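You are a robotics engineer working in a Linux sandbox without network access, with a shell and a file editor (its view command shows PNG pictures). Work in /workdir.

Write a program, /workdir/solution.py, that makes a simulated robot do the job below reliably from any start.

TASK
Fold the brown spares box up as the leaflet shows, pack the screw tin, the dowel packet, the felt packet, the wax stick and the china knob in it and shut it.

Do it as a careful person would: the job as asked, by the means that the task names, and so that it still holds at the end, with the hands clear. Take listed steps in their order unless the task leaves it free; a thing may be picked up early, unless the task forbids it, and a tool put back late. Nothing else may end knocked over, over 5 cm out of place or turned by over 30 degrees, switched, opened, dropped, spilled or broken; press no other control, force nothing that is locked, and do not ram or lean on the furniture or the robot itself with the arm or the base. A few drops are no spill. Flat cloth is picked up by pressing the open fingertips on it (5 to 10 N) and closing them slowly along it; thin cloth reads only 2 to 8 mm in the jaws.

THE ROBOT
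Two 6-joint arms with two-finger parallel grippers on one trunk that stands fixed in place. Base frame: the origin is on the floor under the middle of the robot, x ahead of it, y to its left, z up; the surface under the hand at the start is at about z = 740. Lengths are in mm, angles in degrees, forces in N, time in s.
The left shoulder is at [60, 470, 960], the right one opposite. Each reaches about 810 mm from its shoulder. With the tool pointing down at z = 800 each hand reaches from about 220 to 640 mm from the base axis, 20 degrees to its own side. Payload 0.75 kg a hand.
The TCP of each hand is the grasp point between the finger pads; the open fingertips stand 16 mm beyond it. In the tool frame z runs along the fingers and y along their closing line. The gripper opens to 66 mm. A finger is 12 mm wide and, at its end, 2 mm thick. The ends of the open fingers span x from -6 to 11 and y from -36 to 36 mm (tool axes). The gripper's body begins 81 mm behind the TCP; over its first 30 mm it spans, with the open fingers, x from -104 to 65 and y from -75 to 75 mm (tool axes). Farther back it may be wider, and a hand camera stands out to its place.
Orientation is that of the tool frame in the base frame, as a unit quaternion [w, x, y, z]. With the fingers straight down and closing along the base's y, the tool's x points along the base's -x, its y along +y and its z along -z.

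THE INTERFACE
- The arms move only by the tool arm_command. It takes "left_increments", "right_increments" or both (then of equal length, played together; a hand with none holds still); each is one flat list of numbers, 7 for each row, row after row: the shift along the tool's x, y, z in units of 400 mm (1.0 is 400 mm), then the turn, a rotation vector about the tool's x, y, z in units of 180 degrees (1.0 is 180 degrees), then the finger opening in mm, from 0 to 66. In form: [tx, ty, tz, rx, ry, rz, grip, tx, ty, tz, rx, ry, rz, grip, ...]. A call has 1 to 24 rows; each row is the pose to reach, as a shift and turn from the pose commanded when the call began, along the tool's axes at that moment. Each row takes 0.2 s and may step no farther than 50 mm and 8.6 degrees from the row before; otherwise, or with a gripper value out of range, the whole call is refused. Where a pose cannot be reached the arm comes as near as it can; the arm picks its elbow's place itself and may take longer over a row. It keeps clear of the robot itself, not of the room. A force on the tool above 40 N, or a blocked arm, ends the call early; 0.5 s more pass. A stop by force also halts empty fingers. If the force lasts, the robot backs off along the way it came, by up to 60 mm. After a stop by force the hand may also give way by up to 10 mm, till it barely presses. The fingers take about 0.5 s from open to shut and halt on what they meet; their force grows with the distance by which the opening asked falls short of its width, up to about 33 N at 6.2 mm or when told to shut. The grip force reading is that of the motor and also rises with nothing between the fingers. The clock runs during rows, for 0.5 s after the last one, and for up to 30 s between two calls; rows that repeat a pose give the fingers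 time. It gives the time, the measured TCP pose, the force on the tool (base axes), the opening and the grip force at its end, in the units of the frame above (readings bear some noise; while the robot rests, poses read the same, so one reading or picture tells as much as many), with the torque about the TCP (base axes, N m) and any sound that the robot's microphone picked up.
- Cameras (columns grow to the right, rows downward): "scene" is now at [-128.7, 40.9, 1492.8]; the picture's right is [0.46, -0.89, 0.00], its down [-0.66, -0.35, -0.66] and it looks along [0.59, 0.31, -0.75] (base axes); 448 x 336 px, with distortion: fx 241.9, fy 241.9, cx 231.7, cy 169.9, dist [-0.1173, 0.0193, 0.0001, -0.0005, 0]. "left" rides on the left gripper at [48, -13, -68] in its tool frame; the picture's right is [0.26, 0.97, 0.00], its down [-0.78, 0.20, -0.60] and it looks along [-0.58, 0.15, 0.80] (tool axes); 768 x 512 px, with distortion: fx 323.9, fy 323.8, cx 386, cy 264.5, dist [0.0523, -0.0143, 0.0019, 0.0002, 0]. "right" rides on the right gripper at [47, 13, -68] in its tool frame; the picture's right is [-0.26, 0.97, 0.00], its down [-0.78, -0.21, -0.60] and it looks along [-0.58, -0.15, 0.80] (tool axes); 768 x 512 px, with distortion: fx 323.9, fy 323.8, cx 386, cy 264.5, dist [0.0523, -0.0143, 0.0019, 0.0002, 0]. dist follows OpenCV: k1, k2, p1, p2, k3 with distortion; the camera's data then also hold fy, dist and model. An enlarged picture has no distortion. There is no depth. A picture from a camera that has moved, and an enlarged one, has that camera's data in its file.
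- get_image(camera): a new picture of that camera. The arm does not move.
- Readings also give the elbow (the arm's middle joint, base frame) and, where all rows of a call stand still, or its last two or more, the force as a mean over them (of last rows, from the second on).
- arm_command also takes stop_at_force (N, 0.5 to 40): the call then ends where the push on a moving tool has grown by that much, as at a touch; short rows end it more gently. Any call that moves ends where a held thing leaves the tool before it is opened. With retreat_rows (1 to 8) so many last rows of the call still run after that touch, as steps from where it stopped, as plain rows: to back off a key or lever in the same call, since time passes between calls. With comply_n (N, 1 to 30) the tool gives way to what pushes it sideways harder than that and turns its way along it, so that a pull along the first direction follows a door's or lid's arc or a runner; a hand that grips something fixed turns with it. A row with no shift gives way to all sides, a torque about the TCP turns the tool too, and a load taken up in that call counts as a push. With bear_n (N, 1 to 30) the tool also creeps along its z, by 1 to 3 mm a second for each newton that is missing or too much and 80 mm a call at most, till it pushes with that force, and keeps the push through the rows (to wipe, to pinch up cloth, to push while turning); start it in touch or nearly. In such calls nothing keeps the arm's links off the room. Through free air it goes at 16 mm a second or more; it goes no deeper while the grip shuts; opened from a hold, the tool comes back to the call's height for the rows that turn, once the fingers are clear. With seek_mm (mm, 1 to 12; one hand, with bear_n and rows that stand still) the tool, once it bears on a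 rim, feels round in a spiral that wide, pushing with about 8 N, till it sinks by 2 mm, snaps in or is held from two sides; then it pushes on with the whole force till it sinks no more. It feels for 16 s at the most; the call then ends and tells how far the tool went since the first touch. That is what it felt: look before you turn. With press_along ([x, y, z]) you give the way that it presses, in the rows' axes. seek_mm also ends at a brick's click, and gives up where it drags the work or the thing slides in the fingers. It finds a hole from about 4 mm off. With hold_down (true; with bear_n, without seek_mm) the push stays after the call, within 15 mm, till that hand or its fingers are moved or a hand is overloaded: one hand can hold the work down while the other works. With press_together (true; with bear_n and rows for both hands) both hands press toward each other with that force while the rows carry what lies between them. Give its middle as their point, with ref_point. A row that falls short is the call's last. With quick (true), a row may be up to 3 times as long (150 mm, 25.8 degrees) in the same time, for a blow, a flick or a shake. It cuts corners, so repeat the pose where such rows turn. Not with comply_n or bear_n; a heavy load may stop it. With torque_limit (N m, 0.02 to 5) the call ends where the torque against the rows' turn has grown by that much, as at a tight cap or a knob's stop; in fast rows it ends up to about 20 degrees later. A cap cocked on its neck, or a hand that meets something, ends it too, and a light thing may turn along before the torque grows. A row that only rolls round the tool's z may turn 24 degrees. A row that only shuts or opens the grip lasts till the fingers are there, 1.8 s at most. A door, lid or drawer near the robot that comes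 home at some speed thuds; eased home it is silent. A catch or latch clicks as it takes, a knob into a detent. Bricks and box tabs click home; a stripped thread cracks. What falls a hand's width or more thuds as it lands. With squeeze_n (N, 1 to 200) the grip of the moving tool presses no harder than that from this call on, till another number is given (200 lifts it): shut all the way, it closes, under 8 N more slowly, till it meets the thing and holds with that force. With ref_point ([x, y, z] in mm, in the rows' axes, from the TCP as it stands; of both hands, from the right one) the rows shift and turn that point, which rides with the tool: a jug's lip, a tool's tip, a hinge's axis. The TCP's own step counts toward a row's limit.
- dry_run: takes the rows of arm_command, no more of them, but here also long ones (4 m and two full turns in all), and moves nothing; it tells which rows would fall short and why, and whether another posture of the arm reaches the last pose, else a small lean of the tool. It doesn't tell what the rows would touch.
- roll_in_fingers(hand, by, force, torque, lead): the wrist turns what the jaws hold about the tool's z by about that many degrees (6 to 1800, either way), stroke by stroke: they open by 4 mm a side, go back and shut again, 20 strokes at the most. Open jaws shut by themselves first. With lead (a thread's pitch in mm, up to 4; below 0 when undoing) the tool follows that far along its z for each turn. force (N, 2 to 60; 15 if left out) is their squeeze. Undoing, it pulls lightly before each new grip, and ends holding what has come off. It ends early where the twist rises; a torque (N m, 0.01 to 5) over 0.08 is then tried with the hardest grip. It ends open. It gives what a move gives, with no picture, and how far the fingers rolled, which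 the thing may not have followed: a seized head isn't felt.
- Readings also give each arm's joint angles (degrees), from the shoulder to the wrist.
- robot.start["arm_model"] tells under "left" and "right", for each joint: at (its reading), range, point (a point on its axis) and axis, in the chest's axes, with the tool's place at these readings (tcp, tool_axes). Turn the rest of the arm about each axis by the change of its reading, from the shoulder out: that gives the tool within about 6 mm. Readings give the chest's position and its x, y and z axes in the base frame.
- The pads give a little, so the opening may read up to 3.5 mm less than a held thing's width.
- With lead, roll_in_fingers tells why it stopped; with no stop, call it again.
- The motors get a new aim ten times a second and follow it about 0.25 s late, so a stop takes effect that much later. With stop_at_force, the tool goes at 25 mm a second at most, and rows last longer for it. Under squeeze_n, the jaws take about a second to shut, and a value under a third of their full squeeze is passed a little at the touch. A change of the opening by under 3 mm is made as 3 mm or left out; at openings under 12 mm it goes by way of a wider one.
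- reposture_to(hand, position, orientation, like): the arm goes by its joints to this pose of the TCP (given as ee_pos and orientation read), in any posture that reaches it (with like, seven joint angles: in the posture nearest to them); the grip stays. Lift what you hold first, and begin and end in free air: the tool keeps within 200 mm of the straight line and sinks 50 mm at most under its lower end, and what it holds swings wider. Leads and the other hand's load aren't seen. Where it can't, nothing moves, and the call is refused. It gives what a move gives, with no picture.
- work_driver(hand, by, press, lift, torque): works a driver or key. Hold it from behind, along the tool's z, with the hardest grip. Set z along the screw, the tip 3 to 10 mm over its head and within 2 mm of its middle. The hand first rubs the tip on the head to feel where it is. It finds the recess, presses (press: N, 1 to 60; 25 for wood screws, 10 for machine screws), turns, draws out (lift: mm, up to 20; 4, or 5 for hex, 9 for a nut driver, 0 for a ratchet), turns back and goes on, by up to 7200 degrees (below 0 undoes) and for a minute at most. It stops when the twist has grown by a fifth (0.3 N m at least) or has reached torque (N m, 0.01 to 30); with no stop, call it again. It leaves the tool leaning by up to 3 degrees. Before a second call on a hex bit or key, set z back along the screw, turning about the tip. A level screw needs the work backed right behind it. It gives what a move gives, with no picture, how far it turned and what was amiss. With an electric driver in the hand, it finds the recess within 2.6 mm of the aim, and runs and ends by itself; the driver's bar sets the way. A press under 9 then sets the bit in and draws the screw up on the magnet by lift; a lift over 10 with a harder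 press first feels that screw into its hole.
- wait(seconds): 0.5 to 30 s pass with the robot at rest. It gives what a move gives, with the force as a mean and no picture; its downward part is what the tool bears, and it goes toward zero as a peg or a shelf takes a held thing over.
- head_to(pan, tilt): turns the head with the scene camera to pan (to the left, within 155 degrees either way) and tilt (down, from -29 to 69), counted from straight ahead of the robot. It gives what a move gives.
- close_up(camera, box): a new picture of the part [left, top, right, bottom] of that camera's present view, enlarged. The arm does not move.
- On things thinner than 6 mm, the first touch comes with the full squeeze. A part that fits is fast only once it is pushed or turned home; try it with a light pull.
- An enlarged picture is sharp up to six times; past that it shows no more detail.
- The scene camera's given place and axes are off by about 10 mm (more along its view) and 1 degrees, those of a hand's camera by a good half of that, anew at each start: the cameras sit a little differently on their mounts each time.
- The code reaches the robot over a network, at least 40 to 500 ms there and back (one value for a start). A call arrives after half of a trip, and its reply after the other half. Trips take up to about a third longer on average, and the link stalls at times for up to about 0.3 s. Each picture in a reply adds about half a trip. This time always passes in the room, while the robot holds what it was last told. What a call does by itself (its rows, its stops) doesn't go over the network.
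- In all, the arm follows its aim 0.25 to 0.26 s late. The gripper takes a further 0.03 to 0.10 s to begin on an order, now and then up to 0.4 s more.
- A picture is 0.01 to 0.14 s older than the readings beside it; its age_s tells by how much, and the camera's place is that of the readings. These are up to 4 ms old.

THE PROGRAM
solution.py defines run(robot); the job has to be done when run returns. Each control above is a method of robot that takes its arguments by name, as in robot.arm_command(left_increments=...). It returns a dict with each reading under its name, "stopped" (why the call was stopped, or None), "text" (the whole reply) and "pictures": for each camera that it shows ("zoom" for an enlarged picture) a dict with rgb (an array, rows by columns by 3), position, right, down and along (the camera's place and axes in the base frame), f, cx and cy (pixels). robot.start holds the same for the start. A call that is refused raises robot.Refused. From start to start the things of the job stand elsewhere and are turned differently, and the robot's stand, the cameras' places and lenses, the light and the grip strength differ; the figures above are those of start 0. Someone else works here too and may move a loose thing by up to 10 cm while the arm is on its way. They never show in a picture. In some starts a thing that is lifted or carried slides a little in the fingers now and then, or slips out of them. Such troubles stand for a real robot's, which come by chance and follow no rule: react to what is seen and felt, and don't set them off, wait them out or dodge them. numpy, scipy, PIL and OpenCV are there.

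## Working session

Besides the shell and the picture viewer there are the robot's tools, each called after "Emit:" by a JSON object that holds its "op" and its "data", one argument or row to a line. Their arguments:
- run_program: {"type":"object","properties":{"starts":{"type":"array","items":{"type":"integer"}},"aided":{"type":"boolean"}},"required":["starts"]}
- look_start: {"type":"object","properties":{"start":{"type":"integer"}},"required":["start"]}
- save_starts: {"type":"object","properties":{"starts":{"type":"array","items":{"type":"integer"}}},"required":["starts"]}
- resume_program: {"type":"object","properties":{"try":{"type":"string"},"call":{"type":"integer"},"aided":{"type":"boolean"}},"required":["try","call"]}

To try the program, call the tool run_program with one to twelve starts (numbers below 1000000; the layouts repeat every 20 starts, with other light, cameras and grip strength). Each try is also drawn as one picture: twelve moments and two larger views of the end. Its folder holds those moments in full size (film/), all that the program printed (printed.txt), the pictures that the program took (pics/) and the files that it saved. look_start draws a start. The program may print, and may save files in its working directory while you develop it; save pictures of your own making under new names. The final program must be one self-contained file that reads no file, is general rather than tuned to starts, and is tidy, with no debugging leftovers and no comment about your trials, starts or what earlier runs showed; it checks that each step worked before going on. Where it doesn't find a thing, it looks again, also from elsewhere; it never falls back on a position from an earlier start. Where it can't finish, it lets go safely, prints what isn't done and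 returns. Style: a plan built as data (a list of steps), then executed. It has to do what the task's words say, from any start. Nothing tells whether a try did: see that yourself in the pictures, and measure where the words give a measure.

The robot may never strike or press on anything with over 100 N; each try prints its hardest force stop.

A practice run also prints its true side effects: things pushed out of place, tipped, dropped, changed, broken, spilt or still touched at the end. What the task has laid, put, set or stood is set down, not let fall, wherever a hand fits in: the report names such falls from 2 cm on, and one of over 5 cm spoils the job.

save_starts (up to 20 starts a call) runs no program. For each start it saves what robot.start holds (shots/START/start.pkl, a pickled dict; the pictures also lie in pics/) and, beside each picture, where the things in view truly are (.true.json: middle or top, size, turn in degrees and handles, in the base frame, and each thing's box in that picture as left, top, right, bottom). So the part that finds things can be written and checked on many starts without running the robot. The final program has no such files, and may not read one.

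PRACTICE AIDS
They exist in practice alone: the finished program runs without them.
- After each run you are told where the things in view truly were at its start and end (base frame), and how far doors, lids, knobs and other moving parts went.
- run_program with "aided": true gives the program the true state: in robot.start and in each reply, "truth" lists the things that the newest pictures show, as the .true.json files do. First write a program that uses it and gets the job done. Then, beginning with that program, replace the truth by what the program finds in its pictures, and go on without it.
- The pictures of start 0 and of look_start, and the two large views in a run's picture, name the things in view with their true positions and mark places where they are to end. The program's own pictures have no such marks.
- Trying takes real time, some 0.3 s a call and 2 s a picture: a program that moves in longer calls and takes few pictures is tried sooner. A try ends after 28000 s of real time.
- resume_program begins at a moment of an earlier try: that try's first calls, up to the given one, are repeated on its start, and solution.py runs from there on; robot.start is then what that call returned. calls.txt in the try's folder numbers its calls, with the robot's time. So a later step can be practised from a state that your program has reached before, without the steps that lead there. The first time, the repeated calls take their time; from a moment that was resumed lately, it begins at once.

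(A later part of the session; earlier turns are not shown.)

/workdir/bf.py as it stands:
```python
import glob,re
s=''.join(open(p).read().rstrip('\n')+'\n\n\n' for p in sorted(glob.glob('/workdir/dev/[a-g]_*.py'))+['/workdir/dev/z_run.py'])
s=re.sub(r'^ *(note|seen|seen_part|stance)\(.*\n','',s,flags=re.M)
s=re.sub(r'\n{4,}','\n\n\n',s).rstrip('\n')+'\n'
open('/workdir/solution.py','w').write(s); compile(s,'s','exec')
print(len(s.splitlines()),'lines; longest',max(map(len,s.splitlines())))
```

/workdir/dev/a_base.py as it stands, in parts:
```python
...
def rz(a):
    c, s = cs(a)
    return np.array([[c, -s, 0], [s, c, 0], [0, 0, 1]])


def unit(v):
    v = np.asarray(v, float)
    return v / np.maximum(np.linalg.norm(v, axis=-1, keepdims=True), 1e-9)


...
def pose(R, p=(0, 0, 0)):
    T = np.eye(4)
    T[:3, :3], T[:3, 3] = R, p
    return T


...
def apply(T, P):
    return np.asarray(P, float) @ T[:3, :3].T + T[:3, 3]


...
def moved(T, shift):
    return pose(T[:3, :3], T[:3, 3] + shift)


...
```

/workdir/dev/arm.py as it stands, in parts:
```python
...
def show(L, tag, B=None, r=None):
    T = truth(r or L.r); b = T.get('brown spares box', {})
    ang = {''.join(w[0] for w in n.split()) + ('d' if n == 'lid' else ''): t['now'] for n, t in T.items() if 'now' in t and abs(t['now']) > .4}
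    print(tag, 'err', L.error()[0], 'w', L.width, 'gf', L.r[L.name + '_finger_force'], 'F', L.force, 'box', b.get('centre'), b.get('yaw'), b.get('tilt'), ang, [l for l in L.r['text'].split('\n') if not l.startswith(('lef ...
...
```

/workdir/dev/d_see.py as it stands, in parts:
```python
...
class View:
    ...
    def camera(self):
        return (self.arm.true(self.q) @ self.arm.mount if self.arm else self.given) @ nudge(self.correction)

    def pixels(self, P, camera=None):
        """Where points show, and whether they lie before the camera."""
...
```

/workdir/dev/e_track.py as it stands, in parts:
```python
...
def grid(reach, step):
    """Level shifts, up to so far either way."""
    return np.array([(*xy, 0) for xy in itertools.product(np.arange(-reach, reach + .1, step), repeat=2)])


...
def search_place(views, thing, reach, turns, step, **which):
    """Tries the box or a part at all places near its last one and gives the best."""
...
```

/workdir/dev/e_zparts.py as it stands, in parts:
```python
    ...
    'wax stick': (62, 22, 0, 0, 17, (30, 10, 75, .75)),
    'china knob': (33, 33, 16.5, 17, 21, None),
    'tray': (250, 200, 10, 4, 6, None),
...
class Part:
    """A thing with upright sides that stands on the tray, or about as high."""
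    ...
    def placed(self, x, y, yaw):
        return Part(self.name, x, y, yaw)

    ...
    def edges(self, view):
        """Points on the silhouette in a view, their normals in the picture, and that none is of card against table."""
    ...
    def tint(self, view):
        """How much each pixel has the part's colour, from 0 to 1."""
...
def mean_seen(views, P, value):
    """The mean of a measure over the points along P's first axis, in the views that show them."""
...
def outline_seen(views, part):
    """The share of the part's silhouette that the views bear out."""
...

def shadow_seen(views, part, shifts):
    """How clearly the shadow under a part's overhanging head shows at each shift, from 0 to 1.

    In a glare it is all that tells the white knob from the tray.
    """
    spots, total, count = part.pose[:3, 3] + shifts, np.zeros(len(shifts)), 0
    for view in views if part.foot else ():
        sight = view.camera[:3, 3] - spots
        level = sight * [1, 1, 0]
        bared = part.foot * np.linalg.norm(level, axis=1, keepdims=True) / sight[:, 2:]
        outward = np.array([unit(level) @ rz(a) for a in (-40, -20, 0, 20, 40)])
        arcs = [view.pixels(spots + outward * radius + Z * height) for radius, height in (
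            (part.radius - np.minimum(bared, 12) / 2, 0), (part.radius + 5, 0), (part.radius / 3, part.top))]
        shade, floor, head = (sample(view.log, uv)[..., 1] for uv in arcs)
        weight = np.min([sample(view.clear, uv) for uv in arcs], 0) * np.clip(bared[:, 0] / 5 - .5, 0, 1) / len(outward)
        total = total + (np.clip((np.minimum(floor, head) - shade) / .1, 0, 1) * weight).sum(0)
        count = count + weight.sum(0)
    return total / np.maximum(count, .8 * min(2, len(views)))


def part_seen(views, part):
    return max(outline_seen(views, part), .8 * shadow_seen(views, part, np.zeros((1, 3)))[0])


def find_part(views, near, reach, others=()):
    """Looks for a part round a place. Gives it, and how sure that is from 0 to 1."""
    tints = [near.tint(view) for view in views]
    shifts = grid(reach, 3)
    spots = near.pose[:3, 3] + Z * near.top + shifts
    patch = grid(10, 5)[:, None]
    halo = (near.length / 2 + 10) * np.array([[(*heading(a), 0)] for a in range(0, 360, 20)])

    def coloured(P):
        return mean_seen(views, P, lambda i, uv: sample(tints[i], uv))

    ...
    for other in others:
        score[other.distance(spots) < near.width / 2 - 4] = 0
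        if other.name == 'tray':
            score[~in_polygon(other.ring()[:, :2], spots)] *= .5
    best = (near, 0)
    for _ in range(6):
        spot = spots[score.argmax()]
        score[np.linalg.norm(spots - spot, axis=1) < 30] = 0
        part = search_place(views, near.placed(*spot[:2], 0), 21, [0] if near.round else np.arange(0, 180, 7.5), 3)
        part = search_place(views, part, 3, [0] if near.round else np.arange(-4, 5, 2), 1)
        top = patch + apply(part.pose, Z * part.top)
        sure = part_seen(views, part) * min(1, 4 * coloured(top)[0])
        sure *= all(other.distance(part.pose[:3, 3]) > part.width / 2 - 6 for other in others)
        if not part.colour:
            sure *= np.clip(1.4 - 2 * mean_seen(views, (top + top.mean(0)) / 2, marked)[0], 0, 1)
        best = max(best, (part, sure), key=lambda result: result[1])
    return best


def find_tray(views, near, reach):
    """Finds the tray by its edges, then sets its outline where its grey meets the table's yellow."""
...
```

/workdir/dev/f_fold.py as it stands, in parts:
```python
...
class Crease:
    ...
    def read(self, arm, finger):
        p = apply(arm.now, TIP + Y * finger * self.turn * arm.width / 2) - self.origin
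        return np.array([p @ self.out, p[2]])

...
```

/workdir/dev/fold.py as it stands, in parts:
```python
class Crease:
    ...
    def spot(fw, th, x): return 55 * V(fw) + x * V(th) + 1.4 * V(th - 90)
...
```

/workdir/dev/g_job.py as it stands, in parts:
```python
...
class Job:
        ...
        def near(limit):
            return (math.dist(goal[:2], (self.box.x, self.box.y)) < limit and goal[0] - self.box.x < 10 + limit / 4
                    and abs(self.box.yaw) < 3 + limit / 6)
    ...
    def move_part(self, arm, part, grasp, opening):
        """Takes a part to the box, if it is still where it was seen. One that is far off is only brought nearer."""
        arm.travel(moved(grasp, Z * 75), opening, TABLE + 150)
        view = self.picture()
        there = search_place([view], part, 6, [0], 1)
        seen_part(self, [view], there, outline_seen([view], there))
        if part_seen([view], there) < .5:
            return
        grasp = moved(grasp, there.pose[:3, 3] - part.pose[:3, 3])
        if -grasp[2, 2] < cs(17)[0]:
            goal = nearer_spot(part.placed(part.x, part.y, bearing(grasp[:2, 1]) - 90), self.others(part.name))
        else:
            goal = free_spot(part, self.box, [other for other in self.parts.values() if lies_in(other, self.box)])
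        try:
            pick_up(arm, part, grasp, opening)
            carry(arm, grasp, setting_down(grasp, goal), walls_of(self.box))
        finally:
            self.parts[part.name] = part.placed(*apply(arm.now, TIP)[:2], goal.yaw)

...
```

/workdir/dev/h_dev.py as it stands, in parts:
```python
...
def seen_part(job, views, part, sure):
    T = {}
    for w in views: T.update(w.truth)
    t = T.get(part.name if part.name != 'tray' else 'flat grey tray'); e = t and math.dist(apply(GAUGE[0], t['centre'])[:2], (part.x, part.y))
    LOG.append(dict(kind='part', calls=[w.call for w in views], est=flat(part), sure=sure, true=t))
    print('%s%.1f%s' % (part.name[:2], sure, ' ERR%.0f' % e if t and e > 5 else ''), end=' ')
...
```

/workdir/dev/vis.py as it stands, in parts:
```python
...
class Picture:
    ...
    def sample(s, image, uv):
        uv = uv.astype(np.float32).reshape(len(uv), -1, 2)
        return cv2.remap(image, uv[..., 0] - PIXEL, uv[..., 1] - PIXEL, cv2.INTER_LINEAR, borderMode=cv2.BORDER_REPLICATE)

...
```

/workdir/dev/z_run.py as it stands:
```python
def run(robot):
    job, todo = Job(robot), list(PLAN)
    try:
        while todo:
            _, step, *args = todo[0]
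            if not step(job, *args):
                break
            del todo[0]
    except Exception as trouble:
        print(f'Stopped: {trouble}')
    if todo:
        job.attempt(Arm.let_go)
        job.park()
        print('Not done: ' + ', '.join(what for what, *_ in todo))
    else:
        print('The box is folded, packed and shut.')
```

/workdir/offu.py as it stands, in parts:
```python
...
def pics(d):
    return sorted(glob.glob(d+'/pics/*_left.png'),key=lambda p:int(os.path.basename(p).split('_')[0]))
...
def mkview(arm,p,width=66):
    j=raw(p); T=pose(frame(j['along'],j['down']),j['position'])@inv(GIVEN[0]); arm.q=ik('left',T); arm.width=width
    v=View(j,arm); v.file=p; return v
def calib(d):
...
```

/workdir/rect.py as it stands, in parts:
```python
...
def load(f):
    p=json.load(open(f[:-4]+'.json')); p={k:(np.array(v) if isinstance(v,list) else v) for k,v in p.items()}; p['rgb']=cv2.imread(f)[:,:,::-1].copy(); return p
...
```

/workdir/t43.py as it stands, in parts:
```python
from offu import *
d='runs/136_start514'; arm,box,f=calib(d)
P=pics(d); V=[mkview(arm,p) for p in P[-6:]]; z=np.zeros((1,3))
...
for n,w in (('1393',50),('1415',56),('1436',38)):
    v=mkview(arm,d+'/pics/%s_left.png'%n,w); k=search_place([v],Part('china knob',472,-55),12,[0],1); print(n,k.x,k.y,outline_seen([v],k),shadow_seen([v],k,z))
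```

```bash
cd /workdir && cat > t44.py <<'E'
from offu import *
d='runs/136_start514'; arm,box,f=calib(d)
P=pics(d); V=[mkview(arm,p) for p in P[-6:]]; z=np.zeros((1,3))
ims=[]
views=V[:3]; k=Part('china knob',442,83); g=grid(21,3); s=shadow_seen(views,k,g); i=s.argmax(); print(g[i],s[i]); 
k2=k.placed(k.x+g[i,0],k.y+g[i,1],0)
k3=search_place(views,k2,21,[0],3); k3=search_place(views,k3,3,[0],1); print(k3.x,k3.y,outline_seen(views,k3),shadow_seen(views,k3,z))
tints=[k.tint(v) for v in views]; patch=grid(10,5)[:,None]
print('col',mean_seen(views,patch+apply(k3.pose,Z*21),lambda i,uv:sample(tints[i],uv)))
for v in V:
    im=v.rgb.copy(); c=v.pixels(apply(k3.pose,Z*10)[None])[0].astype(int)
    a=cv2.resize(np.pad(im,((100,100),(100,100),(0,0)))[c[1]+100-45:c[1]+100+45,c[0]+100-45:c[0]+100+45],(360,360),interpolation=cv2.INTER_CUBIC)
    for p in v.pixels(k3.edges(v)[0]): cv2.circle(a,tuple(((p-c+45.5)*4).astype(int)),1,(255,0,0),-1)
    ims.append(a)
for n,w in (('1393',50),('1415',56),('1436',38)):
    v=mkview(arm,d+'/pics/%s_left.png'%n,w); ims.append(cv2.resize(v.rgb[:,128:640],(360,360)))
show(ims,'v/m.png',3,360)
E
python3 t44.py; tail -c 1500 runs/136_start514/printed.txt; ls -v runs/136_start514/pics | grep png | tail -50 | tr '\n' ' '
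```

```text
[-3.  0.  0.] 1.0
439.0 99.0 0.47435897435897434 [0.07]
col [0.55]
Backing off from move_part: the dowel packet is not between the fingers
Not done: pack the china knob, check that all is in the box, put the tray back, shut the lid, take the hand away
1161_left.png 1164_left.png 1184_left.png 1187_left.png 1190_left.png 1193_left.png 1220_left.png 1223_left.png 1226_left.png 1229_left.png 1251_left.png 1255_left.png 1258_left.png 1261_left.png 1281_left.png 1286_left.png 1289_left.png 1292_left.png 1304_left.png 1307_left.png 1310_left.png 1324_left.png 1327_left.png 1330_left.png 1339_left.png 1342_left.png 1345_left.png 1349_left.png 1352_left.png 1356_left.png 1370_left.png 1373_left.png 1377_left.png 1386_left.png 1389_left.png 1393_left.png 1407_left.png 1411_left.png 1415_left.png 1429_left.png 1432_left.png 1436_left.png 1450_left.png 1453_left.png 1465_left.png 1468_left.png 1471_left.png 1474_left.png 1478_left.png 1481_left.png 
```

View /workdir/v/m.png

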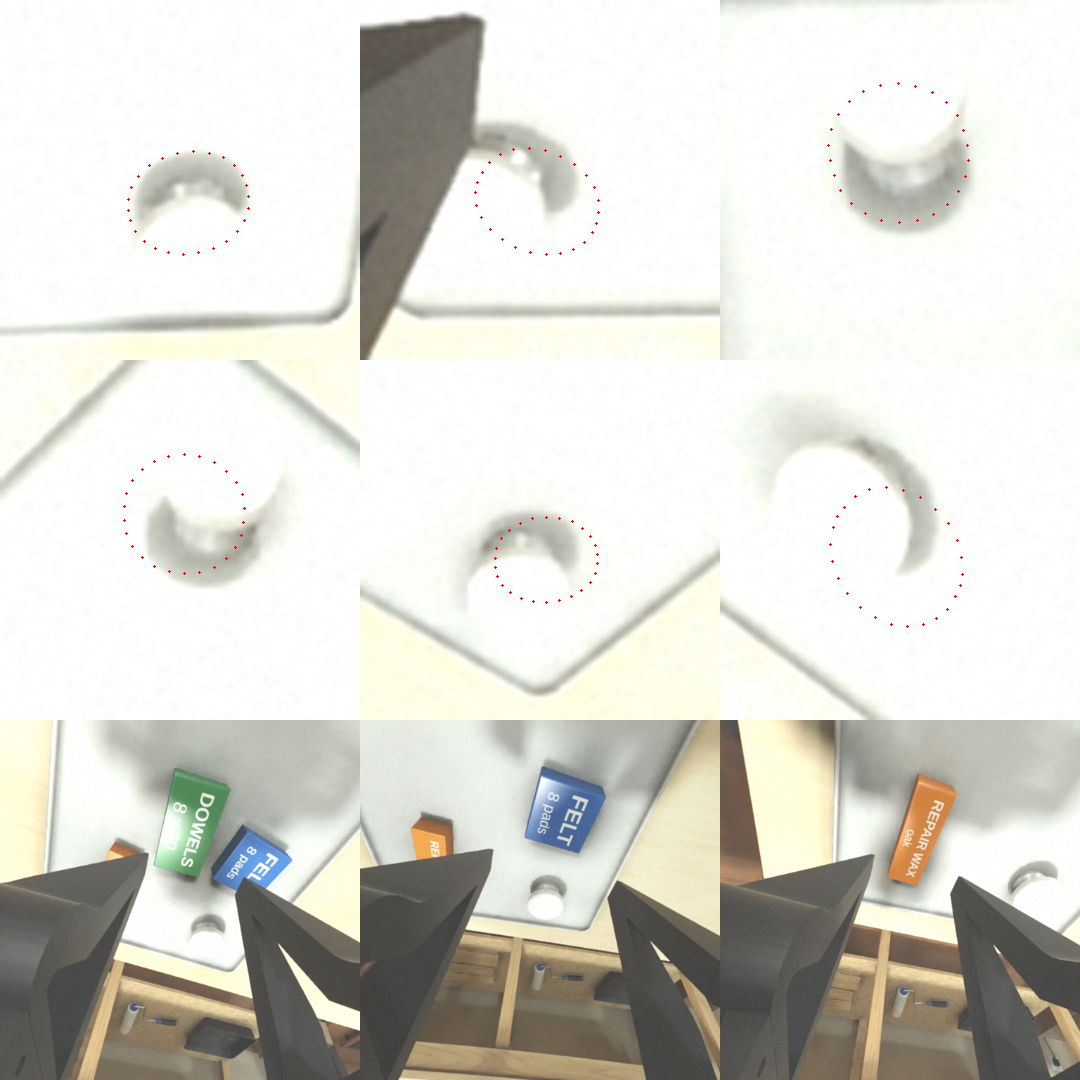

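```bash
cd /workdir && python3 - <<'E'
p='dev/e_zparts.py'
s=open(p).read()
old=s[s.index("def shadow_seen"):s.index("def find_part")]
new='''def shadow_seen(views, part, shifts):
    """How clearly the shadow under a part's overhanging head shows at each shift, from 0 to 1.

    In a glare it is all that tells the white knob from the tray.
    """
    spots, total, count = part.pose[:3, 3] + shifts, np.zeros(len(shifts)), 0
    for view in views if part.foot else ():
        sight = view.camera[:3, 3] - spots
        level = sight * [1, 1, 0]
        bared = part.foot * np.linalg.norm(level, axis=1, keepdims=True) / sight[:, 2:]
        arcs = [view.pixels(spots + Z * height + radius * np.array([unit(level) @ rz(a) for a in np.linspace(-half, half, 5)]))
                for radius, half, height in ((part.radius - np.minimum(bared, 10) / 2, 50, 0), (part.radius + 5, 70, 0),
                                             (part.radius / 2, 70, part.top))]
        shade, floor, head = (sample(view.log, uv)[..., 1] for uv in arcs)
        weight = np.min([sample(view.clear, uv) for uv in arcs], 0) * np.clip(bared[:, 0] / 5 - .5, 0, 1) / len(shade)
        total = total + (np.clip((np.minimum(floor, head) - shade) / .1, 0, 1) * weight).sum(0)
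        count = count + weight.sum(0)
    return total / np.maximum(count, .8 * min(2, len(views)))


def fit_part(views, near, reach, turns):
    """Fits a part round a place by its outline, or by its shadow where that shows better. Gives it, and how well it shows."""
    part = search_place(views, near, reach, turns, 3)
    part = search_place(views, part, 3, [0] if len(turns) == 1 else np.arange(-4, 5, 2), 1)
    shifts = grid(8, 1)
    shadow = shadow_seen(views, near, shifts)
    shaded = near.placed(*np.average(near.pose[:3, 3] + shifts, 0, shadow ** 12 + 1e-12)[:2], near.yaw)
    return max((part, outline_seen(views, part)), (shaded, .72 * shadow.max() ** 2), key=lambda result: result[1])


'''
s=s.replace(old,new)
old=s[s.index("        part = search_place(views, near.placed(*spot[:2], 0), 21"):s.index("        sure *= all(other")]
new='''        part, sure = fit_part(views, near.placed(*spot[:2], 0), 21, [0] if near.round else np.arange(0, 180, 7.5))
        top = patch + apply(part.pose, Z * part.top)
        sure *= min(1, 4 * coloured(top)[0])
'''
s=s.replace(old,new)
open(p,'w').write(s)
E
grep -n "def search_place" -B14 -A14 dev/e_track.py; grep -n "def grid" -A5 dev/*_*.py; time python3 t43.py; python3 -c "
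import pickle; s=pickle.load(open('/workdir/surv.pkl','rb')); print(s)"; ls runs/*/cal.pkl | wc -l
```

```text
35-    return np.array([(*xy, 0) for xy in itertools.product(np.arange(-reach, reach + .1, step), repeat=2)])
36-
37-
38-def place_scores(views, thing, shifts, step, **which):
39-    """How well the views' edges fit the thing at each shift."""
40-    score = np.zeros(len(shifts))
41-    for view in views:
42-        P, normal, bare = thing.edges(view, **which)
43-        some = slice(0, None, 1 if len(P) < 60 else max(2, int(step / 2)))
44-        maps = view.smoothed(max(1, step * view.lens[0] / 550))
45-        score += agreement(maps, view.pixels(P[some, None] + shifts), normal[some], bare[some]).sum(0)
46-    return score
47-
48-
49:def search_place(views, thing, reach, turns, step, **which):
50-    """Tries the box or a part at all places near its last one and gives the best."""
51-    shifts = grid(reach, step)
52-    score = np.array([place_scores(views, thing.placed(thing.x, thing.y, thing.yaw + turn), shifts, step, **which)
53-                      for turn in turns])
54-    i, j = np.unravel_index(score.argmax(), score.shape)
55-    return thing.placed(*(thing.pose[:3, 3] + shifts[j])[:2], thing.yaw + turns[i])
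56-
57-
58-def search_angle(views, box, name, low, high, likely_same):
59-    """Tries a crease at all angles in a range and gives the best."""
60-    def score(angle):
61-        total = -likely_same * min(abs(angle - box[name]), 1 + .05 * abs(angle - box[name]))
62-        for view in views:
63-            _, _, uv, normal, bare = seen_edges(view, box.folded({name: angle}), CARRIES[name])
dev/e_track.py:33:def grid(reach, step):
dev/e_track.py-34-    """Level shifts, up to so far either way."""
dev/e_track.py-35-    return np.array([(*xy, 0) for xy in itertools.product(np.arange(-reach, reach + .1, step), repeat=2)])
dev/e_track.py-36-
dev/e_track.py-37-
dev/e_track.py-38-def place_scores(views, thing, shifts, step, **which):
knob 441.5841890339286 86.32407109313812 0.72 0.39705882352941174 [1.] [np.float64(1.0), np.float64(0.78), np.float64(1.0)] 0.46708035469055176
shadow true/false 1.0 0.812746700361881 place 1.723664878176559 1.8033110955502802
knob 441.01936675910815 86.11149644709216 0.72 0.4520547945205479 [0.98] [np.float64(1.0), np.float64(0.75), np.float64(1.0), np.float64(1.0), np.float64(1.0), np.float64(0.91)] 0.7945232391357422
shadow true/false 1.0 0.8754993785511364 place 2.874026423868303 2.9027805222098113
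1393 471.0 -44.0 0.46153846153846156 [0.]
1415 477.0 -61.0 0.8076923076923077 [0.6]
1436 465.0 -48.0 0.44 [0.]
{'runs/122_start300': [], 'runs/122_start303': [170, 185, 191], 'runs/122_start304': [177, 180, 198], 'runs/122_start307': [177, 192, 198], 'runs/122_start309': [215, 218, 236], 'runs/122_start311': [203, 206, 215, 233], 'runs/122_start313': [195, 198, 216], 'runs/122_start314': [173, 193, 199], 'runs/122_start316': [177, 183, 198], 'runs/122_start317': [188, 191, 209], 'runs/122_start318': [179, 185, 200], 'runs/122_start319': [169, 184, 190], 'runs/134_start400': [194, 212, 218], 'runs/134_start401': [181], 'runs/134_start402': [184, 187, 205], 'runs/134_start405': [177, 180, 198], 'runs/134_start406': [175, 193], 'runs/134_start407': [170, 185, 191], 'runs/134_start408': [], 'runs/134_start409': [], 'runs/134_start410': [174, 177, 195], 'runs/134_start412': [190, 193, 211], 'runs/134_start413': [182, 185, 203], 'runs/134_start415': [201, 210, 222], 'runs/136_start500': [163, 181, 190], 'runs/136_start501': [211, 229, 238], 'runs/136_start502': [185, 188, 209], 'runs/136_start503': [172, 187, 196], 'runs/136_start504': [180, 183, 204], 'runs/136_start508': [270, 285, 294], 'runs/136_start509': [181, 186, 207], 'runs/136_start511': [178, 181, 202], 'runs/136_start514': [177, 197], 'runs/136_start516': [192, 198, 216], 'runs/136_start518': [191, 197, 215], 'runs/136_start519': [176, 192, 204]}
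36
real	0m3.888s
user	0m3.891s
sys	0m0.352s
```

```bash
cd /workdir && python3 - <<'E'
p='dev/e_zparts.py'
s=open(p).read()
old=s[s.index("def fit_part"):s.index("def find_part")]
new='''def best_shown(views, fitted, near):
    """The part as fitted by its outline or, where that shows better, as its shadow sets it near a place; and how well."""
    shifts = grid(8, 1)
    shadow = shadow_seen(views, near, shifts)
    shaded = near.placed(*np.average(near.pose[:3, 3] + shifts, 0, shadow ** 12 + 1e-12)[:2], near.yaw)
    return max((fitted, outline_seen(views, fitted)), (shaded, .72 * shadow.max() ** 2), key=lambda result: result[1])


'''
s=s.replace(old,new)
old=s[s.index("        part, sure = fit_part("):s.index("        top = patch + apply")]
new='''        guess = near.placed(*spot[:2], 0)
        part = search_place(views, guess, 21, [0] if near.round else np.arange(0, 180, 7.5), 3)
        part, sure = best_shown(views, search_place(views, part, 3, [0] if near.round else np.arange(-4, 5, 2), 1), guess)
'''
s=s.replace(old,new)
open(p,'w').write(s)
p='dev/g_job.py'
s=open(p).read()
old=s[s.index("        there = search_place([view], part, 6"):s.index("            return\n        grasp = moved(grasp, there")]
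new='''        there, sure = best_shown([view], search_place([view], part, 6, [0], 1), part)
        seen_part(self, [view], there, sure)
        if sure < .5:
'''
s=s.replace(old,new)
open(p,'w').write(s)
E
cat lib.py
cat > t45.py <<'E'
from offu import *
import sys
G=globals(); OLD=dict(G); exec(open('old/e_zparts_136.py').read(),OLD)
S=pickle.load(open('surv.pkl','rb'))
for d in list(S)[int(sys.argv[1])::2]:
    if not S[d]: continue
    arm,box,f=calib(d); P=pics(d)
    for i in S[d]:
        views=[mkview(arm,p) for p in P[i:i+3]]
        tray,sure=find_tray(views,Part('tray',box.x-10,box.y-330),160)
        a,fa=OLD['find_part'](views,OLD['Part']('china knob',tray.x,tray.y),240,[tray])
        b,fb=find_part(views,Part('china knob',tray.x,tray.y),240,[tray])
        print(d[5:],i,'tray%.2f old %.0f %.0f %.2f new %.2f d=%.1f sh%.2f'%(sure,a.x,a.y,fa,fb,math.dist((a.x,a.y),(b.x,b.y)),shadow_seen(views,b,grid(5,1)).max()),flush=True)
E
export OMP_NUM_THREADS=1; (timeout 280 python3 t45.py 0 > /tmp/a0 2>&1 &  timeout 280 python3 t45.py 1 > /tmp/a1 2>&1; wait); cat /tmp/a0 /tmp/a1 | sort
```

```text
import pickle,glob,json,os,sys
def use(*fs):
    g=sys._getframe(1).f_globals
    for f in fs: exec(compile(open('/workdir/dev/'+f).read(),f,'exec'),g)
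    g['np'].set_printoptions(precision=2,suppress=True,linewidth=200)
122_start303 170 tray0.78 old 484 -46 0.87 new 0.87 d=0.0 sh1.00
122_start303 185 tray0.91 old 458 95 0.96 new 0.96 d=0.0 sh1.00
122_start303 191 tray0.91 old 346 129 0.40 new 0.46 d=329.0 sh0.76
122_start304 177 tray0.95 old 318 -38 0.83 new 0.83 d=0.0 sh0.62
122_start304 180 tray0.95 old 318 106 0.99 new 0.99 d=0.0 sh1.00
122_start304 198 tray0.93 old 310 91 0.44 new 0.44 d=0.0 sh0.30
122_start307 177 tray0.98 old 469 -55 0.86 new 0.86 d=0.0 sh1.00
122_start307 192 tray0.98 old 437 88 0.94 new 0.94 d=0.0 sh1.00
122_start307 198 tray0.99 old 353 138 0.41 new 0.41 d=0.0 sh0.20
122_start309 215 tray0.94 old 310 79 0.99 new 0.99 d=0.0 sh1.00
122_start309 218 tray0.95 old 302 210 1.00 new 1.00 d=0.0 sh0.97
122_start309 236 tray0.95 old 277 99 0.46 new 0.46 d=0.0 sh0.36
122_start311 203 tray0.86 old 333 -11 0.94 new 0.94 d=0.0 sh1.00
122_start311 206 tray0.84 old 335 130 0.94 new 0.94 d=0.0 sh1.00
122_start311 215 tray0.85 old 338 131 0.97 new 0.97 d=0.0 sh1.00
122_start311 233 tray0.87 old 356 114 0.38 new 0.52 d=314.2 sh0.85
122_start313 195 tray0.81 old 339 -59 0.96 new 0.96 d=0.0 sh1.00
122_start313 198 tray0.89 old 324 79 1.00 new 1.00 d=0.0 sh1.00
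122_start313 216 tray0.93 old 327 70 0.42 new 0.56 d=312.5 sh0.86
122_start314 173 tray0.95 old 338 125 0.44 new 0.72 d=224.0 sh1.00
122_start314 193 tray0.96 old 442 81 0.95 new 0.95 d=0.0 sh1.00
122_start314 199 tray0.98 old 492 136 0.43 new 0.43 d=0.0 sh0.27
122_start316 177 tray0.94 old 556 -7 0.99 new 0.99 d=0.0 sh1.00
122_start316 183 tray0.95 old 522 133 0.99 new 0.97 d=1.0 sh1.00
122_start316 198 tray0.93 old 680 41 0.42 new 0.44 d=4.4 sh0.76
122_start317 188 tray0.93 old 388 -41 0.97 new 0.97 d=0.0 sh1.00
122_start317 191 tray0.93 old 340 72 0.99 new 0.99 d=0.0 sh1.00
122_start317 209 tray0.93 old 563 11 0.31 new 0.47 d=87.1 sh0.67
122_start318 179 tray0.93 old 441 120 1.00 new 1.00 d=0.0 sh0.99
122_start318 185 tray0.97 old 418 221 1.00 new 1.00 d=0.0 sh1.00
122_start318 200 tray0.97 old 671 33 0.44 new 0.44 d=0.0 sh0.75
122_start319 169 tray0.87 old 482 -37 0.97 new 0.97 d=0.0 sh1.00
122_start319 184 tray0.98 old 434 91 0.96 new 0.96 d=0.0 sh1.00
122_start319 190 tray0.99 old 361 150 0.40 new 0.47 d=322.4 sh0.80
134_start400 194 tray0.92 old 456 -60 0.94 new 0.94 d=0.0 sh1.00
134_start400 212 tray0.92 old 434 75 0.90 new 0.90 d=0.0 sh1.00
134_start400 218 tray0.93 old 340 136 0.45 new 0.49 d=322.4 sh0.83
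134_start401 181 tray0.96 old 452 -59 1.00 new 1.00 d=0.0 sh1.00
134_start402 184 tray0.97 old 371 52 0.96 new 0.96 d=0.0 sh1.00
134_start402 187 tray0.97 old 350 172 0.99 new 0.99 d=0.0 sh0.99
134_start402 205 tray0.97 old 339 62 0.40 new 0.72 d=338.6 sh1.00
134_start405 177 tray0.96 old 447 66 1.00 new 1.00 d=0.0 sh1.00
134_start405 180 tray0.93 old 408 191 1.00 new 1.00 d=0.0 sh1.00
134_start405 198 tray0.94 old 662 8 0.47 new 0.47 d=0.0 sh0.65
134_start406 175 tray0.89 old 320 62 0.89 new 0.89 d=0.0 sh1.00
134_start406 193 tray0.92 old 335 75 0.47 new 0.50 d=335.8 sh0.73
134_start407 170 tray0.99 old 469 -52 1.00 new 1.00 d=0.0 sh1.00
134_start407 185 tray0.96 old 437 89 0.95 new 0.95 d=0.0 sh1.00
134_start407 191 tray0.99 old 356 144 0.45 new 0.45 d=0.0 sh0.29
134_start410 174 tray0.93 old 408 104 0.99 new 0.99 d=0.0 sh1.00
134_start410 177 tray1.00 old 349 248 1.00 new 1.00 d=0.0 sh0.99
134_start410 195 tray1.00 old 373 130 0.44 new 0.72 d=308.1 sh1.00
134_start412 190 tray0.96 old 393 -71 0.90 new 0.90 d=0.0 sh1.00
134_start412 193 tray0.92 old 348 68 0.99 new 0.99 d=0.0 sh1.00
134_start412 211 tray0.95 old 673 33 0.40 new 0.51 d=35.8 sh0.84
134_start413 182 tray0.83 old 339 -59 1.00 new 1.00 d=0.0 sh1.00
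134_start413 185 tray0.92 old 330 80 0.95 new 0.95 d=0.0 sh1.00
134_start413 203 tray0.91 old 331 71 0.46 new 0.53 d=312.4 sh0.86
134_start415 201 tray0.90 old 517 -97 1.00 new 1.00 d=0.0 sh1.00
134_start415 210 tray0.97 old 440 29 1.00 new 1.00 d=0.0 sh1.00
134_start415 222 tray0.92 old 661 4 0.47 new 0.47 d=0.0 sh0.63
136_start500 163 tray0.97 old 457 -60 0.98 new 0.98 d=0.0 sh1.00
136_start500 181 tray0.91 old 437 75 0.97 new 0.97 d=0.0 sh1.00
136_start500 190 tray0.98 old 341 133 0.44 new 0.48 d=320.7 sh0.81
136_start501 211 tray0.91 old 452 -58 0.87 new 0.87 d=0.0 sh1.00
136_start501 229 tray0.99 old 436 84 0.96 new 0.96 d=0.0 sh1.00
136_start501 238 tray0.97 old 347 140 0.44 new 0.44 d=0.0 sh0.14
136_start502 185 tray0.98 old 370 52 0.96 new 0.96 d=0.0 sh1.00
136_start502 188 tray0.97 old 350 187 1.00 new 1.00 d=0.0 sh1.00
136_start502 209 tray0.98 old 588 5 0.42 new 0.55 d=71.0 sh0.87
136_start503 172 tray0.82 old 485 -46 0.90 new 0.90 d=0.0 sh1.00
136_start503 187 tray0.88 old 446 93 0.94 new 0.94 d=0.0 sh1.00
136_start503 196 tray0.82 old 344 129 0.40 new 0.50 d=330.9 sh0.80
136_start504 180 tray0.98 old 318 -38 0.83 new 0.83 d=0.0 sh0.62
136_start504 183 tray0.89 old 317 99 1.00 new 1.00 d=0.0 sh1.00
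136_start504 204 tray0.96 old 317 95 0.42 new 0.42 d=0.0 sh0.38
136_start508 270 tray0.62 old 421 -49 0.78 new 0.78 d=0.0 sh1.00
136_start508 285 tray0.73 old 390 76 0.90 new 0.90 d=0.0 sh1.00
136_start508 294 tray0.65 old 435 -67 0.33 new 0.47 d=243.2 sh0.79
136_start509 181 tray0.98 old 309 79 0.63 new 0.72 d=3.9 sh1.00
136_start509 186 tray0.97 old 298 207 0.99 new 0.99 d=0.0 sh0.98
136_start509 207 tray0.97 old 282 101 0.41 new 0.47 d=338.9 sh0.65
136_start511 178 tray0.91 old 335 -11 0.96 new 0.96 d=0.0 sh1.00
136_start511 181 tray0.87 old 335 129 0.93 new 0.93 d=0.0 sh1.00
136_start511 202 tray0.90 old 491 -88 0.30 new 0.50 d=212.6 sh0.71
136_start514 177 tray0.92 old 368 98 0.49 new 0.72 d=183.4 sh1.00
136_start514 197 tray0.92 old 307 260 0.42 new 0.72 d=220.0 sh1.00
136_start516 192 tray0.96 old 556 -6 1.00 new 1.00 d=0.0 sh1.00
136_start516 198 tray0.98 old 518 133 0.97 new 0.97 d=0.0 sh1.00
136_start516 216 tray0.96 old 539 -115 0.31 new 0.53 d=182.5 sh0.66
136_start518 191 tray0.92 old 441 121 1.00 new 1.00 d=0.0 sh0.98
136_start518 197 tray0.97 old 416 221 1.00 new 1.00 d=0.0 sh1.00
136_start518 215 tray0.96 old 412 153 0.33 new 0.45 d=280.9 sh0.70
136_start519 176 tray0.87 old 474 124 0.53 new 0.72 d=157.5 sh1.00
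136_start519 192 tray0.97 old 315 284 0.42 new 0.72 d=224.0 sh1.00
136_start519 204 tray0.96 old 511 -43 0.29 new 0.41 d=209.4 sh0.74
```

```bash
cd /workdir && cat > t46.py <<'E'
from offu import *
d='runs/136_start514'; arm,box,f=calib(d)
v=mkview(arm,d+'/pics/1415_left.png',56)
for n in ('screw tin','dowel packet','felt packet','wax stick','china knob'):
    p=Part(n,474,-57); t,s=best_shown([v],search_place([v],p,6,[0],1),p); print(n,t.x,t.y,s)
P=pics(d); views=[mkview(arm,p) for p in P[177:180]]; tray,sure=find_tray(views,Part('tray',box.x-10,box.y-330),160); got=[tray]
for n in ('screw tin','dowel packet','felt packet','wax stick','china knob'):
    p,s=find_part(views,Part(n,tray.x,tray.y),240,got); got.append(p); print(n,p.x,p.y,p.yaw,s)
E
python3 t46.py; python3 bf.py; diff old/final_e.py solution.py; python3 -m pyflakes solution.py 2>&1 | head; grep -n "part_seen\|fit_part\|note(\|seen_part\|stance(" solution.py
```

```text
screw tin 473.0 -62.0 0.44642857142857145
dowel packet 477.0 -63.0 0.30434782608695654
felt packet 471.0 -61.0 0.5
wax stick 468.0 -51.0 0.11363636363636363
china knob 477.0 -61.0 0.8076923076923077
screw tin 462.685515150939 106.12325116164902 0 0.9761904761904762
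dowel packet 371.685515150939 76.12325116164902 99.5 1.0
felt packet 465.685515150939 22.123251161649023 176.5 1.0
wax stick 379.685515150939 -38.87674883835098 88.0 1.0
china knob 474.15072710335187 -51.15318938671353 0 0.72
1880 lines; longest 130
117a118,122
> def nearest(poses, T):
>     """The number of the pose that is turned most nearly as T is."""
>     return int(np.argmin([gap(other, T)[1] for other in poses]))
> 
> 
910a916,943
> def shadow_seen(views, part, shifts):
>     """How clearly the shadow under a part's overhanging head shows at each shift, from 0 to 1.
> 
>     In a glare it is all that tells the white knob from the tray.
>     """
>     spots, total, count = part.pose[:3, 3] + shifts, np.zeros(len(shifts)), 0
>     for view in views if part.foot else ():
>         sight = view.camera[:3, 3] - spots
>         level = sight * [1, 1, 0]
>         bared = part.foot * np.linalg.norm(level, axis=1, keepdims=True) / sight[:, 2:]
>         arcs = [view.pixels(spots + Z * height + radius * np.array([unit(level) @ rz(a) for a in np.linspace(-half, half, 5)]))
>                 for radius, half, height in ((part.radius - np.minimum(bared, 10) / 2, 50, 0), (part.radius + 5, 70, 0),
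>                                              (part.radius / 2, 70, part.top))]
>         shade, floor, head = (sample(view.log, uv)[..., 1] for uv in arcs)
>         weight = np.min([sample(view.clear, uv) for uv in arcs], 0) * np.clip(bared[:, 0] / 5 - .5, 0, 1) / len(shade)
>         total = total + (np.clip((np.minimum(floor, head) - shade) / .1, 0, 1) * weight).sum(0)
>         count = count + weight.sum(0)
>     return total / np.maximum(count, .8 * min(2, len(views)))
> 
> 
> def best_shown(views, fitted, near):
>     """The part as fitted by its outline or, where that shows better, as its shadow sets it near a place; and how well."""
>     shifts = grid(8, 1)
>     shadow = shadow_seen(views, near, shifts)
>     shaded = near.placed(*np.average(near.pose[:3, 3] + shifts, 0, shadow ** 12 + 1e-12)[:2], near.yaw)
>     return max((fitted, outline_seen(views, fitted)), (shaded, .72 * shadow.max() ** 2), key=lambda result: result[1])
> 
> 
926c959
<         score *= np.clip(place_scores(views, near, shifts, 3) / 20, 0, None)
---
>         score *= np.clip(place_scores(views, near, shifts, 3) / 20, 0, None) + shadow_seen(views, near, shifts) ** 2
937,938c970,972
<         part = search_place(views, near.placed(*spot[:2], 0), 21, [0] if near.round else np.arange(0, 180, 7.5), 3)
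<         part = search_place(views, part, 3, [0] if near.round else np.arange(-4, 5, 2), 1)
---
>         guess = near.placed(*spot[:2], 0)
>         part = search_place(views, guess, 21, [0] if near.round else np.arange(0, 180, 7.5), 3)
>         part, sure = best_shown(views, search_place(views, part, 3, [0] if near.round else np.arange(-4, 5, 2), 1), guess)
940c974
<         sure = outline_seen(views, part) * min(1, 4 * coloured(top)[0])
---
>         sure *= min(1, 4 * coloured(top)[0])
1263a1298
>     Where the box is pressed too hard on the table, the move goes on a little higher.
1267,1270c1302,1308
<     hinge = np.array([0, HALF_V, 0])
<     way = [c.box.pose @ at(rx(-a), hinge, hinge - Z * min(3, .15 * a)) @ hold for a in range(0, 91, 5)]
<     arm.path(way[1:], hold=0)
<     arm.path(way[::-1])
---
>     hinge, angles = np.array([0, HALF_V, 0]), range(0, 91, 5)
>     for sink in (3, -1, -4, -7):
>         way = [c.box.pose @ at(rx(-a), hinge, hinge - Z * np.clip(sink, -.15 * a, .15 * a)) @ hold for a in angles]
>         with contextlib.suppress(Trouble):
>             arm.path(way[min(nearest(way, arm.aim) + 1, len(way) - 1):], hold=0)
>             break
>     arm.path(way[nearest(way, arm.aim)::-1])
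1736,1737c1774,1775
<         there = search_place([view], part, 6, [0], 1)
<         if outline_seen([view], there) < .5:
---
>         there, sure = best_shown([view], search_place([view], part, 6, [0], 1), part)
>         if sure < .5:
python3.13: No module named pyflakes
311:            B, g = point if isinstance(point, tuple) else (point, g0)
866:    def distance(self, P):
963:        score[other.distance(spots) < near.width / 2 - 4] = 0
975:        sure *= all(other.distance(part.pose[:3, 3]) > part.width / 2 - 6 for other in others)
1377:    return min([thing.distance(P)[P[:, 2] < thing.pose[2, 3] + thing.top + 2].min(initial=99) for thing in things] + [99])
1405:                   + [other.distance(there.ring()).min() for other in packed]
1406:                   + [there.distance(other.ring()).min() for other in packed])
1414:        room = min(thing.distance(there.ring()).min() for thing in things)
1445:    near = np.array([walls.distance(T[:3, 3]) < 75 for T in way])
```

```bash
cd /workdir && head -30 solution.py && grep -n "contextlib" solution.py && python3 - <<'E'
import ast,builtins,symtable
src=open('solution.py').read(); g={}; exec(compile(src,'s','exec'),g)
def walk(t):
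    for s in t.get_symbols():
        if s.is_global() and s.is_referenced() and s.get_name() not in g and not hasattr(builtins,s.get_name()): print('undefined',t.get_name(),s.get_name())
    for c in t.get_children(): walk(c)
walk(symtable.symtable(src,'s','exec')); print('names ok')
E
cp solution.py old/final_f.py
```

```text
"""Folds the spares box, packs the five parts in it and shuts it.

Lengths are in mm, angles in degrees, forces in N. Poses are 4 x 4 matrices in the robot's base frame.
"""
import contextlib
import copy
import itertools
import math
import re

import cv2
import numpy as np
from scipy.ndimage import gaussian_filter1d
from scipy.optimize import least_squares
from scipy.spatial.transform import Rotation

TABLE = 740.0
X, Y, Z = np.eye(3)


class Trouble(Exception):
    """A step can't go on as planned."""


# ---------------------------------------------------------------- geometry

def cs(a):
    return math.cos(math.radians(a)), math.sin(math.radians(a))


5:import contextlib
1122:        with contextlib.suppress(Trouble):
1305:        with contextlib.suppress(Trouble):
undefined top name
undefined top m
undefined top other
names ok
```

Emit:
{"op": "run_program", "data": {
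  "starts": [614,602,605,606,607,610,612,613,615,617,619,608],
  "aided": false
}}

```text
start 614: the program ran to its end; ended at 2529 s after 1680 calls; force stops 6, the hardest at 46 N; side effects: none; picture: runs/139_start614/film.png
truly, at the start (base frame, mm): brown spares box middle [429.0, 404.0, 741.0], turned -11.0 degrees; screw tin middle [460.0, 99.0, 753.0], turned -87.0 degrees; brown spares box inside top [429.0, 406.0, 743.0], turned -11.0 degrees; dowel packet middle [369.0, 69.0, 753.0], turned -81.0 degrees; felt packet middle [462.0, 14.0, 752.0], turned -95.0 degrees; wax stick middle [375.0, -47.0, 752.0], turned -92.0 degrees; china knob middle [468.0, -64.0, 756.0], turned -87.0 degrees; brown spares box front wall middle [409.0, 297.0, 741.0], turned to -0.0 degrees (shut 90.0, open 0.0); brown spares box left front ear middle [287.0, 321.0, 741.0], turned to -0.0 degrees (shut 90.0, open 0.0); brown spares box wall top middle [403.0, 267.0, 741.0], turned to -0.0 degrees (shut 90.0, open 0.0); brown spares box inner wall middle [397.0, 237.0, 741.0], turned to -0.0 degrees (shut 90.0, open 0.0); brown spares box left side middle [306.0, 427.0, 741.0], turned to 0.0 degrees (shut 90.0, open 0.0); brown spares box right front ear middle [531.0, 276.0, 741.0], turned to -0.0 degrees (shut 90.0, open 0.0); brown spares box right side middle [551.0, 382.0, 741.0], turned to 0.0 degrees (shut 90.0, open 0.0); flat grey tray middle [418.0, 13.0, 745.0], turned -87.0 degrees; brown spares box back wall middle [449.0, 512.0, 741.0], turned to -0.0 degrees (shut 90.0, open 0.0)
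truly, at the end (base frame, mm): brown spares box middle [460.0, 291.0, 741.0], turned -2.0 degrees; screw tin middle [423.0, 330.0, 752.0], turned -131.0 degrees; brown spares box inside top [460.0, 293.0, 743.0], turned -2.0 degrees; dowel packet middle [514.0, 323.0, 752.0], turned -84.0 degrees; felt packet middle [415.0, 265.0, 751.0], turned -91.0 degrees; wax stick middle [465.0, 305.0, 751.0], turned -90.0 degrees; china knob middle [508.0, 257.0, 755.0], turned -133.0 degrees; brown spares box lid flap middle [464.0, 418.0, 937.0], turned to 80.9 degrees (shut 90.0, open 0.0); brown spares box left lid wing middle [370.0, 409.0, 861.0], turned to 85.8 degrees (shut 90.0, open 0.0); brown spares box lid middle [464.0, 427.0, 854.0], turned to 37.5 degrees (shut 90.0, open 0.0); brown spares box right lid wing middle [557.0, 404.0, 861.0], turned to 85.8 degrees (shut 90.0, open 0.0); brown spares box left back ear middle [395.0, 373.0, 769.0], turned to 86.2 degrees (shut 90.0, open 0.0); brown spares box back wall middle [463.0, 393.0, 760.0], turned to 42.4 degrees (shut 90.0, open 0.0); brown spares box left side middle [364.0, 294.0, 769.0], turned to 89.6 degrees (shut 90.0, open 0.0); brown spares box right back ear middle [530.0, 370.0, 769.0], turned to 86.2 degrees (shut 90.0, open 0.0)
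truly, parts that move: brown spares box front wall turns from 90 (shut) to 0 (open) degrees: -0 at the start, -0.2 to 117.7 on the way, 89.5 at the end; brown spares box left front ear turns from 90 (shut) to 0 (open) degrees: -0 at the start, -35.8 to 154.8 on the way, 89.6 at the end; brown spares box wall top turns from 90 (shut) to 0 (open) degrees: -0 at the start, -0 to 149.6 on the way, 94.2 at the end; brown spares box inner wall turns from 90 (shut) to 0 (open) degrees: -0 at the start, -3.4 to 108.2 on the way, 85.1 at the end; brown spares box left side turns from 90 (shut) to 0 (open) degrees: 0 at the start, 0 to 148.8 on the way, 89.6 at the end; brown spares box right front ear turns from 90 (shut) to 0 (open) degrees: -0 at the start, -37.5 to 156 on the way, 89.6 at the end; brown spares box right side turns from 90 (shut) to 0 (open) degrees: 0 at the start, 0 to 150.7 on the way, 89.6 at the end; brown spares box back wall turns from 90 (shut) to 0 (open) degrees: -0 at the start, -1.8 to 77.4 on the way, 42.4 at the end
Backing off from move_part: stopped in row 5 (left hand): the held thing left the tool; the commanded pose is now the measured one
Backing off from shut_lid: stopped in row 13 (left hand): the force on the tool passed its limit at 46 N (the readings are from after the stop); the commanded pose is now the measured one
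Backing off from shut_lid: stopped in row 4 (left hand): the force on the tool passed its limit at 40 N (the readings are from after the stop); the commanded pose is now the measured one
Backing off from shut_lid: stopped in row 4 (left hand): the force on the tool passed its limit at 42 N (the readings are from after the stop); the commanded pose is now the measured one
Backing off from shut_lid: stopped in row 4 (left hand): the force on the tool passed its limit at 43 N (the readings are from after the stop); the commanded pose is now the measured one
Backing off from shut_lid: stopped in row 4 (left hand): the force on the tool passed its limit at 42 N (the readings are from after the stop); the commanded pose is now the measured one
Not done: shut the lid, take the hand away

start 602: the program ran to its end; ended at 2593 s after 1660 calls; force stops 1, the hardest at 43 N; side effects: none; picture: runs/139_start602/film.png
truly, at the start (base frame, mm): brown spares box middle [432.0, 387.0, 741.0], turned -5.0 degrees; screw tin middle [475.0, -79.0, 753.0], turned 132.0 degrees; brown spares box inside top [432.0, 389.0, 743.0], turned -5.0 degrees; dowel packet middle [527.0, 1.0, 753.0], turned 138.0 degrees; felt packet middle [420.0, -14.0, 752.0], turned 124.0 degrees; wax stick middle [450.0, 88.0, 752.0], turned 127.0 degrees; china knob middle [366.0, 43.0, 756.0], turned 132.0 degrees; flat grey tray middle [454.0, 14.0, 745.0], turned 132.0 degrees; brown spares box left front ear middle [299.0, 290.0, 741.0], turned to -0.0 degrees (shut 90.0, open 0.0); brown spares box left side middle [308.0, 397.0, 741.0], turned to 0.0 degrees (shut 90.0, open 0.0); brown spares box front wall middle [423.0, 278.0, 741.0], turned to -0.0 degrees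 (shut 90.0, open 0.0); brown spares box wall top middle [420.0, 248.0, 741.0], turned to -0.0 degrees (shut 90.0, open 0.0); brown spares box inner wall middle [418.0, 217.0, 741.0], turned to -0.0 degrees (shut 90.0, open 0.0); brown spares box left back ear middle [317.0, 504.0, 741.0], turned to 0.0 degrees (shut 90.0, open 0.0); brown spares box back wall middle [441.0, 496.0, 741.0], turned to -0.0 degrees (shut 90.0, open 0.0); brown spares box right front ear middle [547.0, 270.0, 741.0], turned to -0.0 degrees (shut 90.0, open 0.0)
truly, at the end (base frame, mm): brown spares box back wall middle [450.0, 476.0, 769.0], turned to 87.7 degrees (shut 90.0, open 0.0); brown spares box lid middle [450.0, 400.0, 795.0], turned to 93.0 degrees (shut 90.0, open 0.0); brown spares box left lid wing middle [357.0, 398.0, 774.0], turned to 89.0 degrees (shut 90.0, open 0.0); brown spares box left side middle [353.0, 394.0, 769.0], turned to 90.2 degrees (shut 90.0, open 0.0); brown spares box wall top middle [449.0, 315.0, 796.0], turned to 90.7 degrees (shut 90.0, open 0.0); brown spares box right lid wing middle [542.0, 396.0, 774.0], turned to 88.7 degrees (shut 90.0, open 0.0); brown spares box lid flap middle [449.0, 323.0, 771.0], turned to 86.8 degrees (shut 90.0, open 0.0); brown spares box right side middle [546.0, 392.0, 769.0], turned to 90.3 degrees (shut 90.0, open 0.0); brown spares box front wall middle [449.0, 311.0, 769.0], turned to 89.5 degrees (shut 90.0, open 0.0)
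truly, parts that move: brown spares box left front ear turns from 90 (shut) to 0 (open) degrees: -0 at the start, -35 to 153.5 on the way, 89.6 at the end; brown spares box left side turns from 90 (shut) to 0 (open) degrees: 0 at the start, 0 to 148.5 on the way, 90.2 at the end; brown spares box front wall turns from 90 (shut) to 0 (open) degrees: -0 at the start, -0.1 to 112.8 on the way, 89.5 at the end; brown spares box wall top turns from 90 (shut) to 0 (open) degrees: -0 at the start, -0 to 149.8 on the way, 90.7 at the end; brown spares box inner wall turns from 90 (shut) to 0 (open) degrees: -0 at the start, -1.9 to 103.6 on the way, 88.6 at the end; brown spares box left back ear turns from 90 (shut) to 0 (open) degrees: 0 at the start, -35 to 139.9 on the way, 89.5 at the end; brown spares box back wall turns from 90 (shut) to 0 (open) degrees: -0 at the start, -0.7 to 87.7 on the way, 87.7 at the end; brown spares box right front ear turns from 90 (shut) to 0 (open) degrees: -0 at the start, -30.1 to 153.8 on the way, 89.6 at the end
The box is folded, packed and shut.

start 605: the program ran to its end; ended at 2578 s after 1559 calls; force stops 0; side effects: none; picture: runs/139_start605/film.png
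truly, at the start (base frame, mm): brown spares box middle [466.0, 350.0, 741.0], turned 19.0 degrees; screw tin middle [387.0, -89.0, 753.0], turned 71.0 degrees; brown spares box inside top [466.0, 352.0, 743.0], turned 19.0 degrees; dowel packet middle [482.0, -96.0, 753.0], turned 77.0 degrees; felt packet middle [417.0, -10.0, 752.0], turned 63.0 degrees; wax stick middle [521.0, 14.0, 752.0], turned 66.0 degrees; china knob middle [441.0, 65.0, 756.0], turned 71.0 degrees; flat grey tray middle [458.0, -26.0, 745.0], turned 71.0 degrees; brown spares box left side middle [349.0, 310.0, 741.0], turned to 0.0 degrees (shut 90.0, open 0.0); brown spares box left back ear middle [314.0, 412.0, 741.0], turned to 0.0 degrees (shut 90.0, open 0.0); brown spares box back wall middle [431.0, 453.0, 741.0], turned to -0.0 degrees (shut 90.0, open 0.0); brown spares box left front ear middle [383.0, 208.0, 741.0], turned to -0.0 degrees (shut 90.0, open 0.0); brown spares box front wall middle [501.0, 246.0, 741.0], turned to -0.0 degrees (shut 90.0, open 0.0); brown spares box left lid wing middle [289.0, 519.0, 741.0], turned to 0.0 degrees (shut 90.0, open 0.0); brown spares box wall top middle [511.0, 217.0, 741.0], turned to -0.0 degrees (shut 90.0, open 0.0); brown spares box lid middle [397.0, 552.0, 741.0], turned to 0.0 degrees (shut 90.0, open 0.0)
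truly, at the end (base frame, mm): brown spares box back wall middle [448.0, 443.0, 769.0], turned to 87.7 degrees (shut 90.0, open 0.0); brown spares box lid middle [449.0, 367.0, 795.0], turned to 93.0 degrees (shut 90.0, open 0.0); brown spares box left lid wing middle [357.0, 363.0, 774.0], turned to 90.2 degrees (shut 90.0, open 0.0); brown spares box left side middle [353.0, 359.0, 769.0], turned to 89.4 degrees (shut 90.0, open 0.0); brown spares box wall top middle [450.0, 282.0, 796.0], turned to 90.9 degrees (shut 90.0, open 0.0); brown spares box right lid wing middle [541.0, 365.0, 774.0], turned to 90.0 degrees (shut 90.0, open 0.0); brown spares box lid flap middle [450.0, 290.0, 771.0], turned to 86.8 degrees (shut 90.0, open 0.0); brown spares box right side middle [546.0, 361.0, 769.0], turned to 89.4 degrees (shut 90.0, open 0.0); brown spares box inner wall middle [450.0, 285.0, 769.0], turned to 88.4 degrees (shut 90.0, open 0.0); brown spares box front wall middle [450.0, 278.0, 769.0], turned to 89.5 degrees (shut 90.0, open 0.0)
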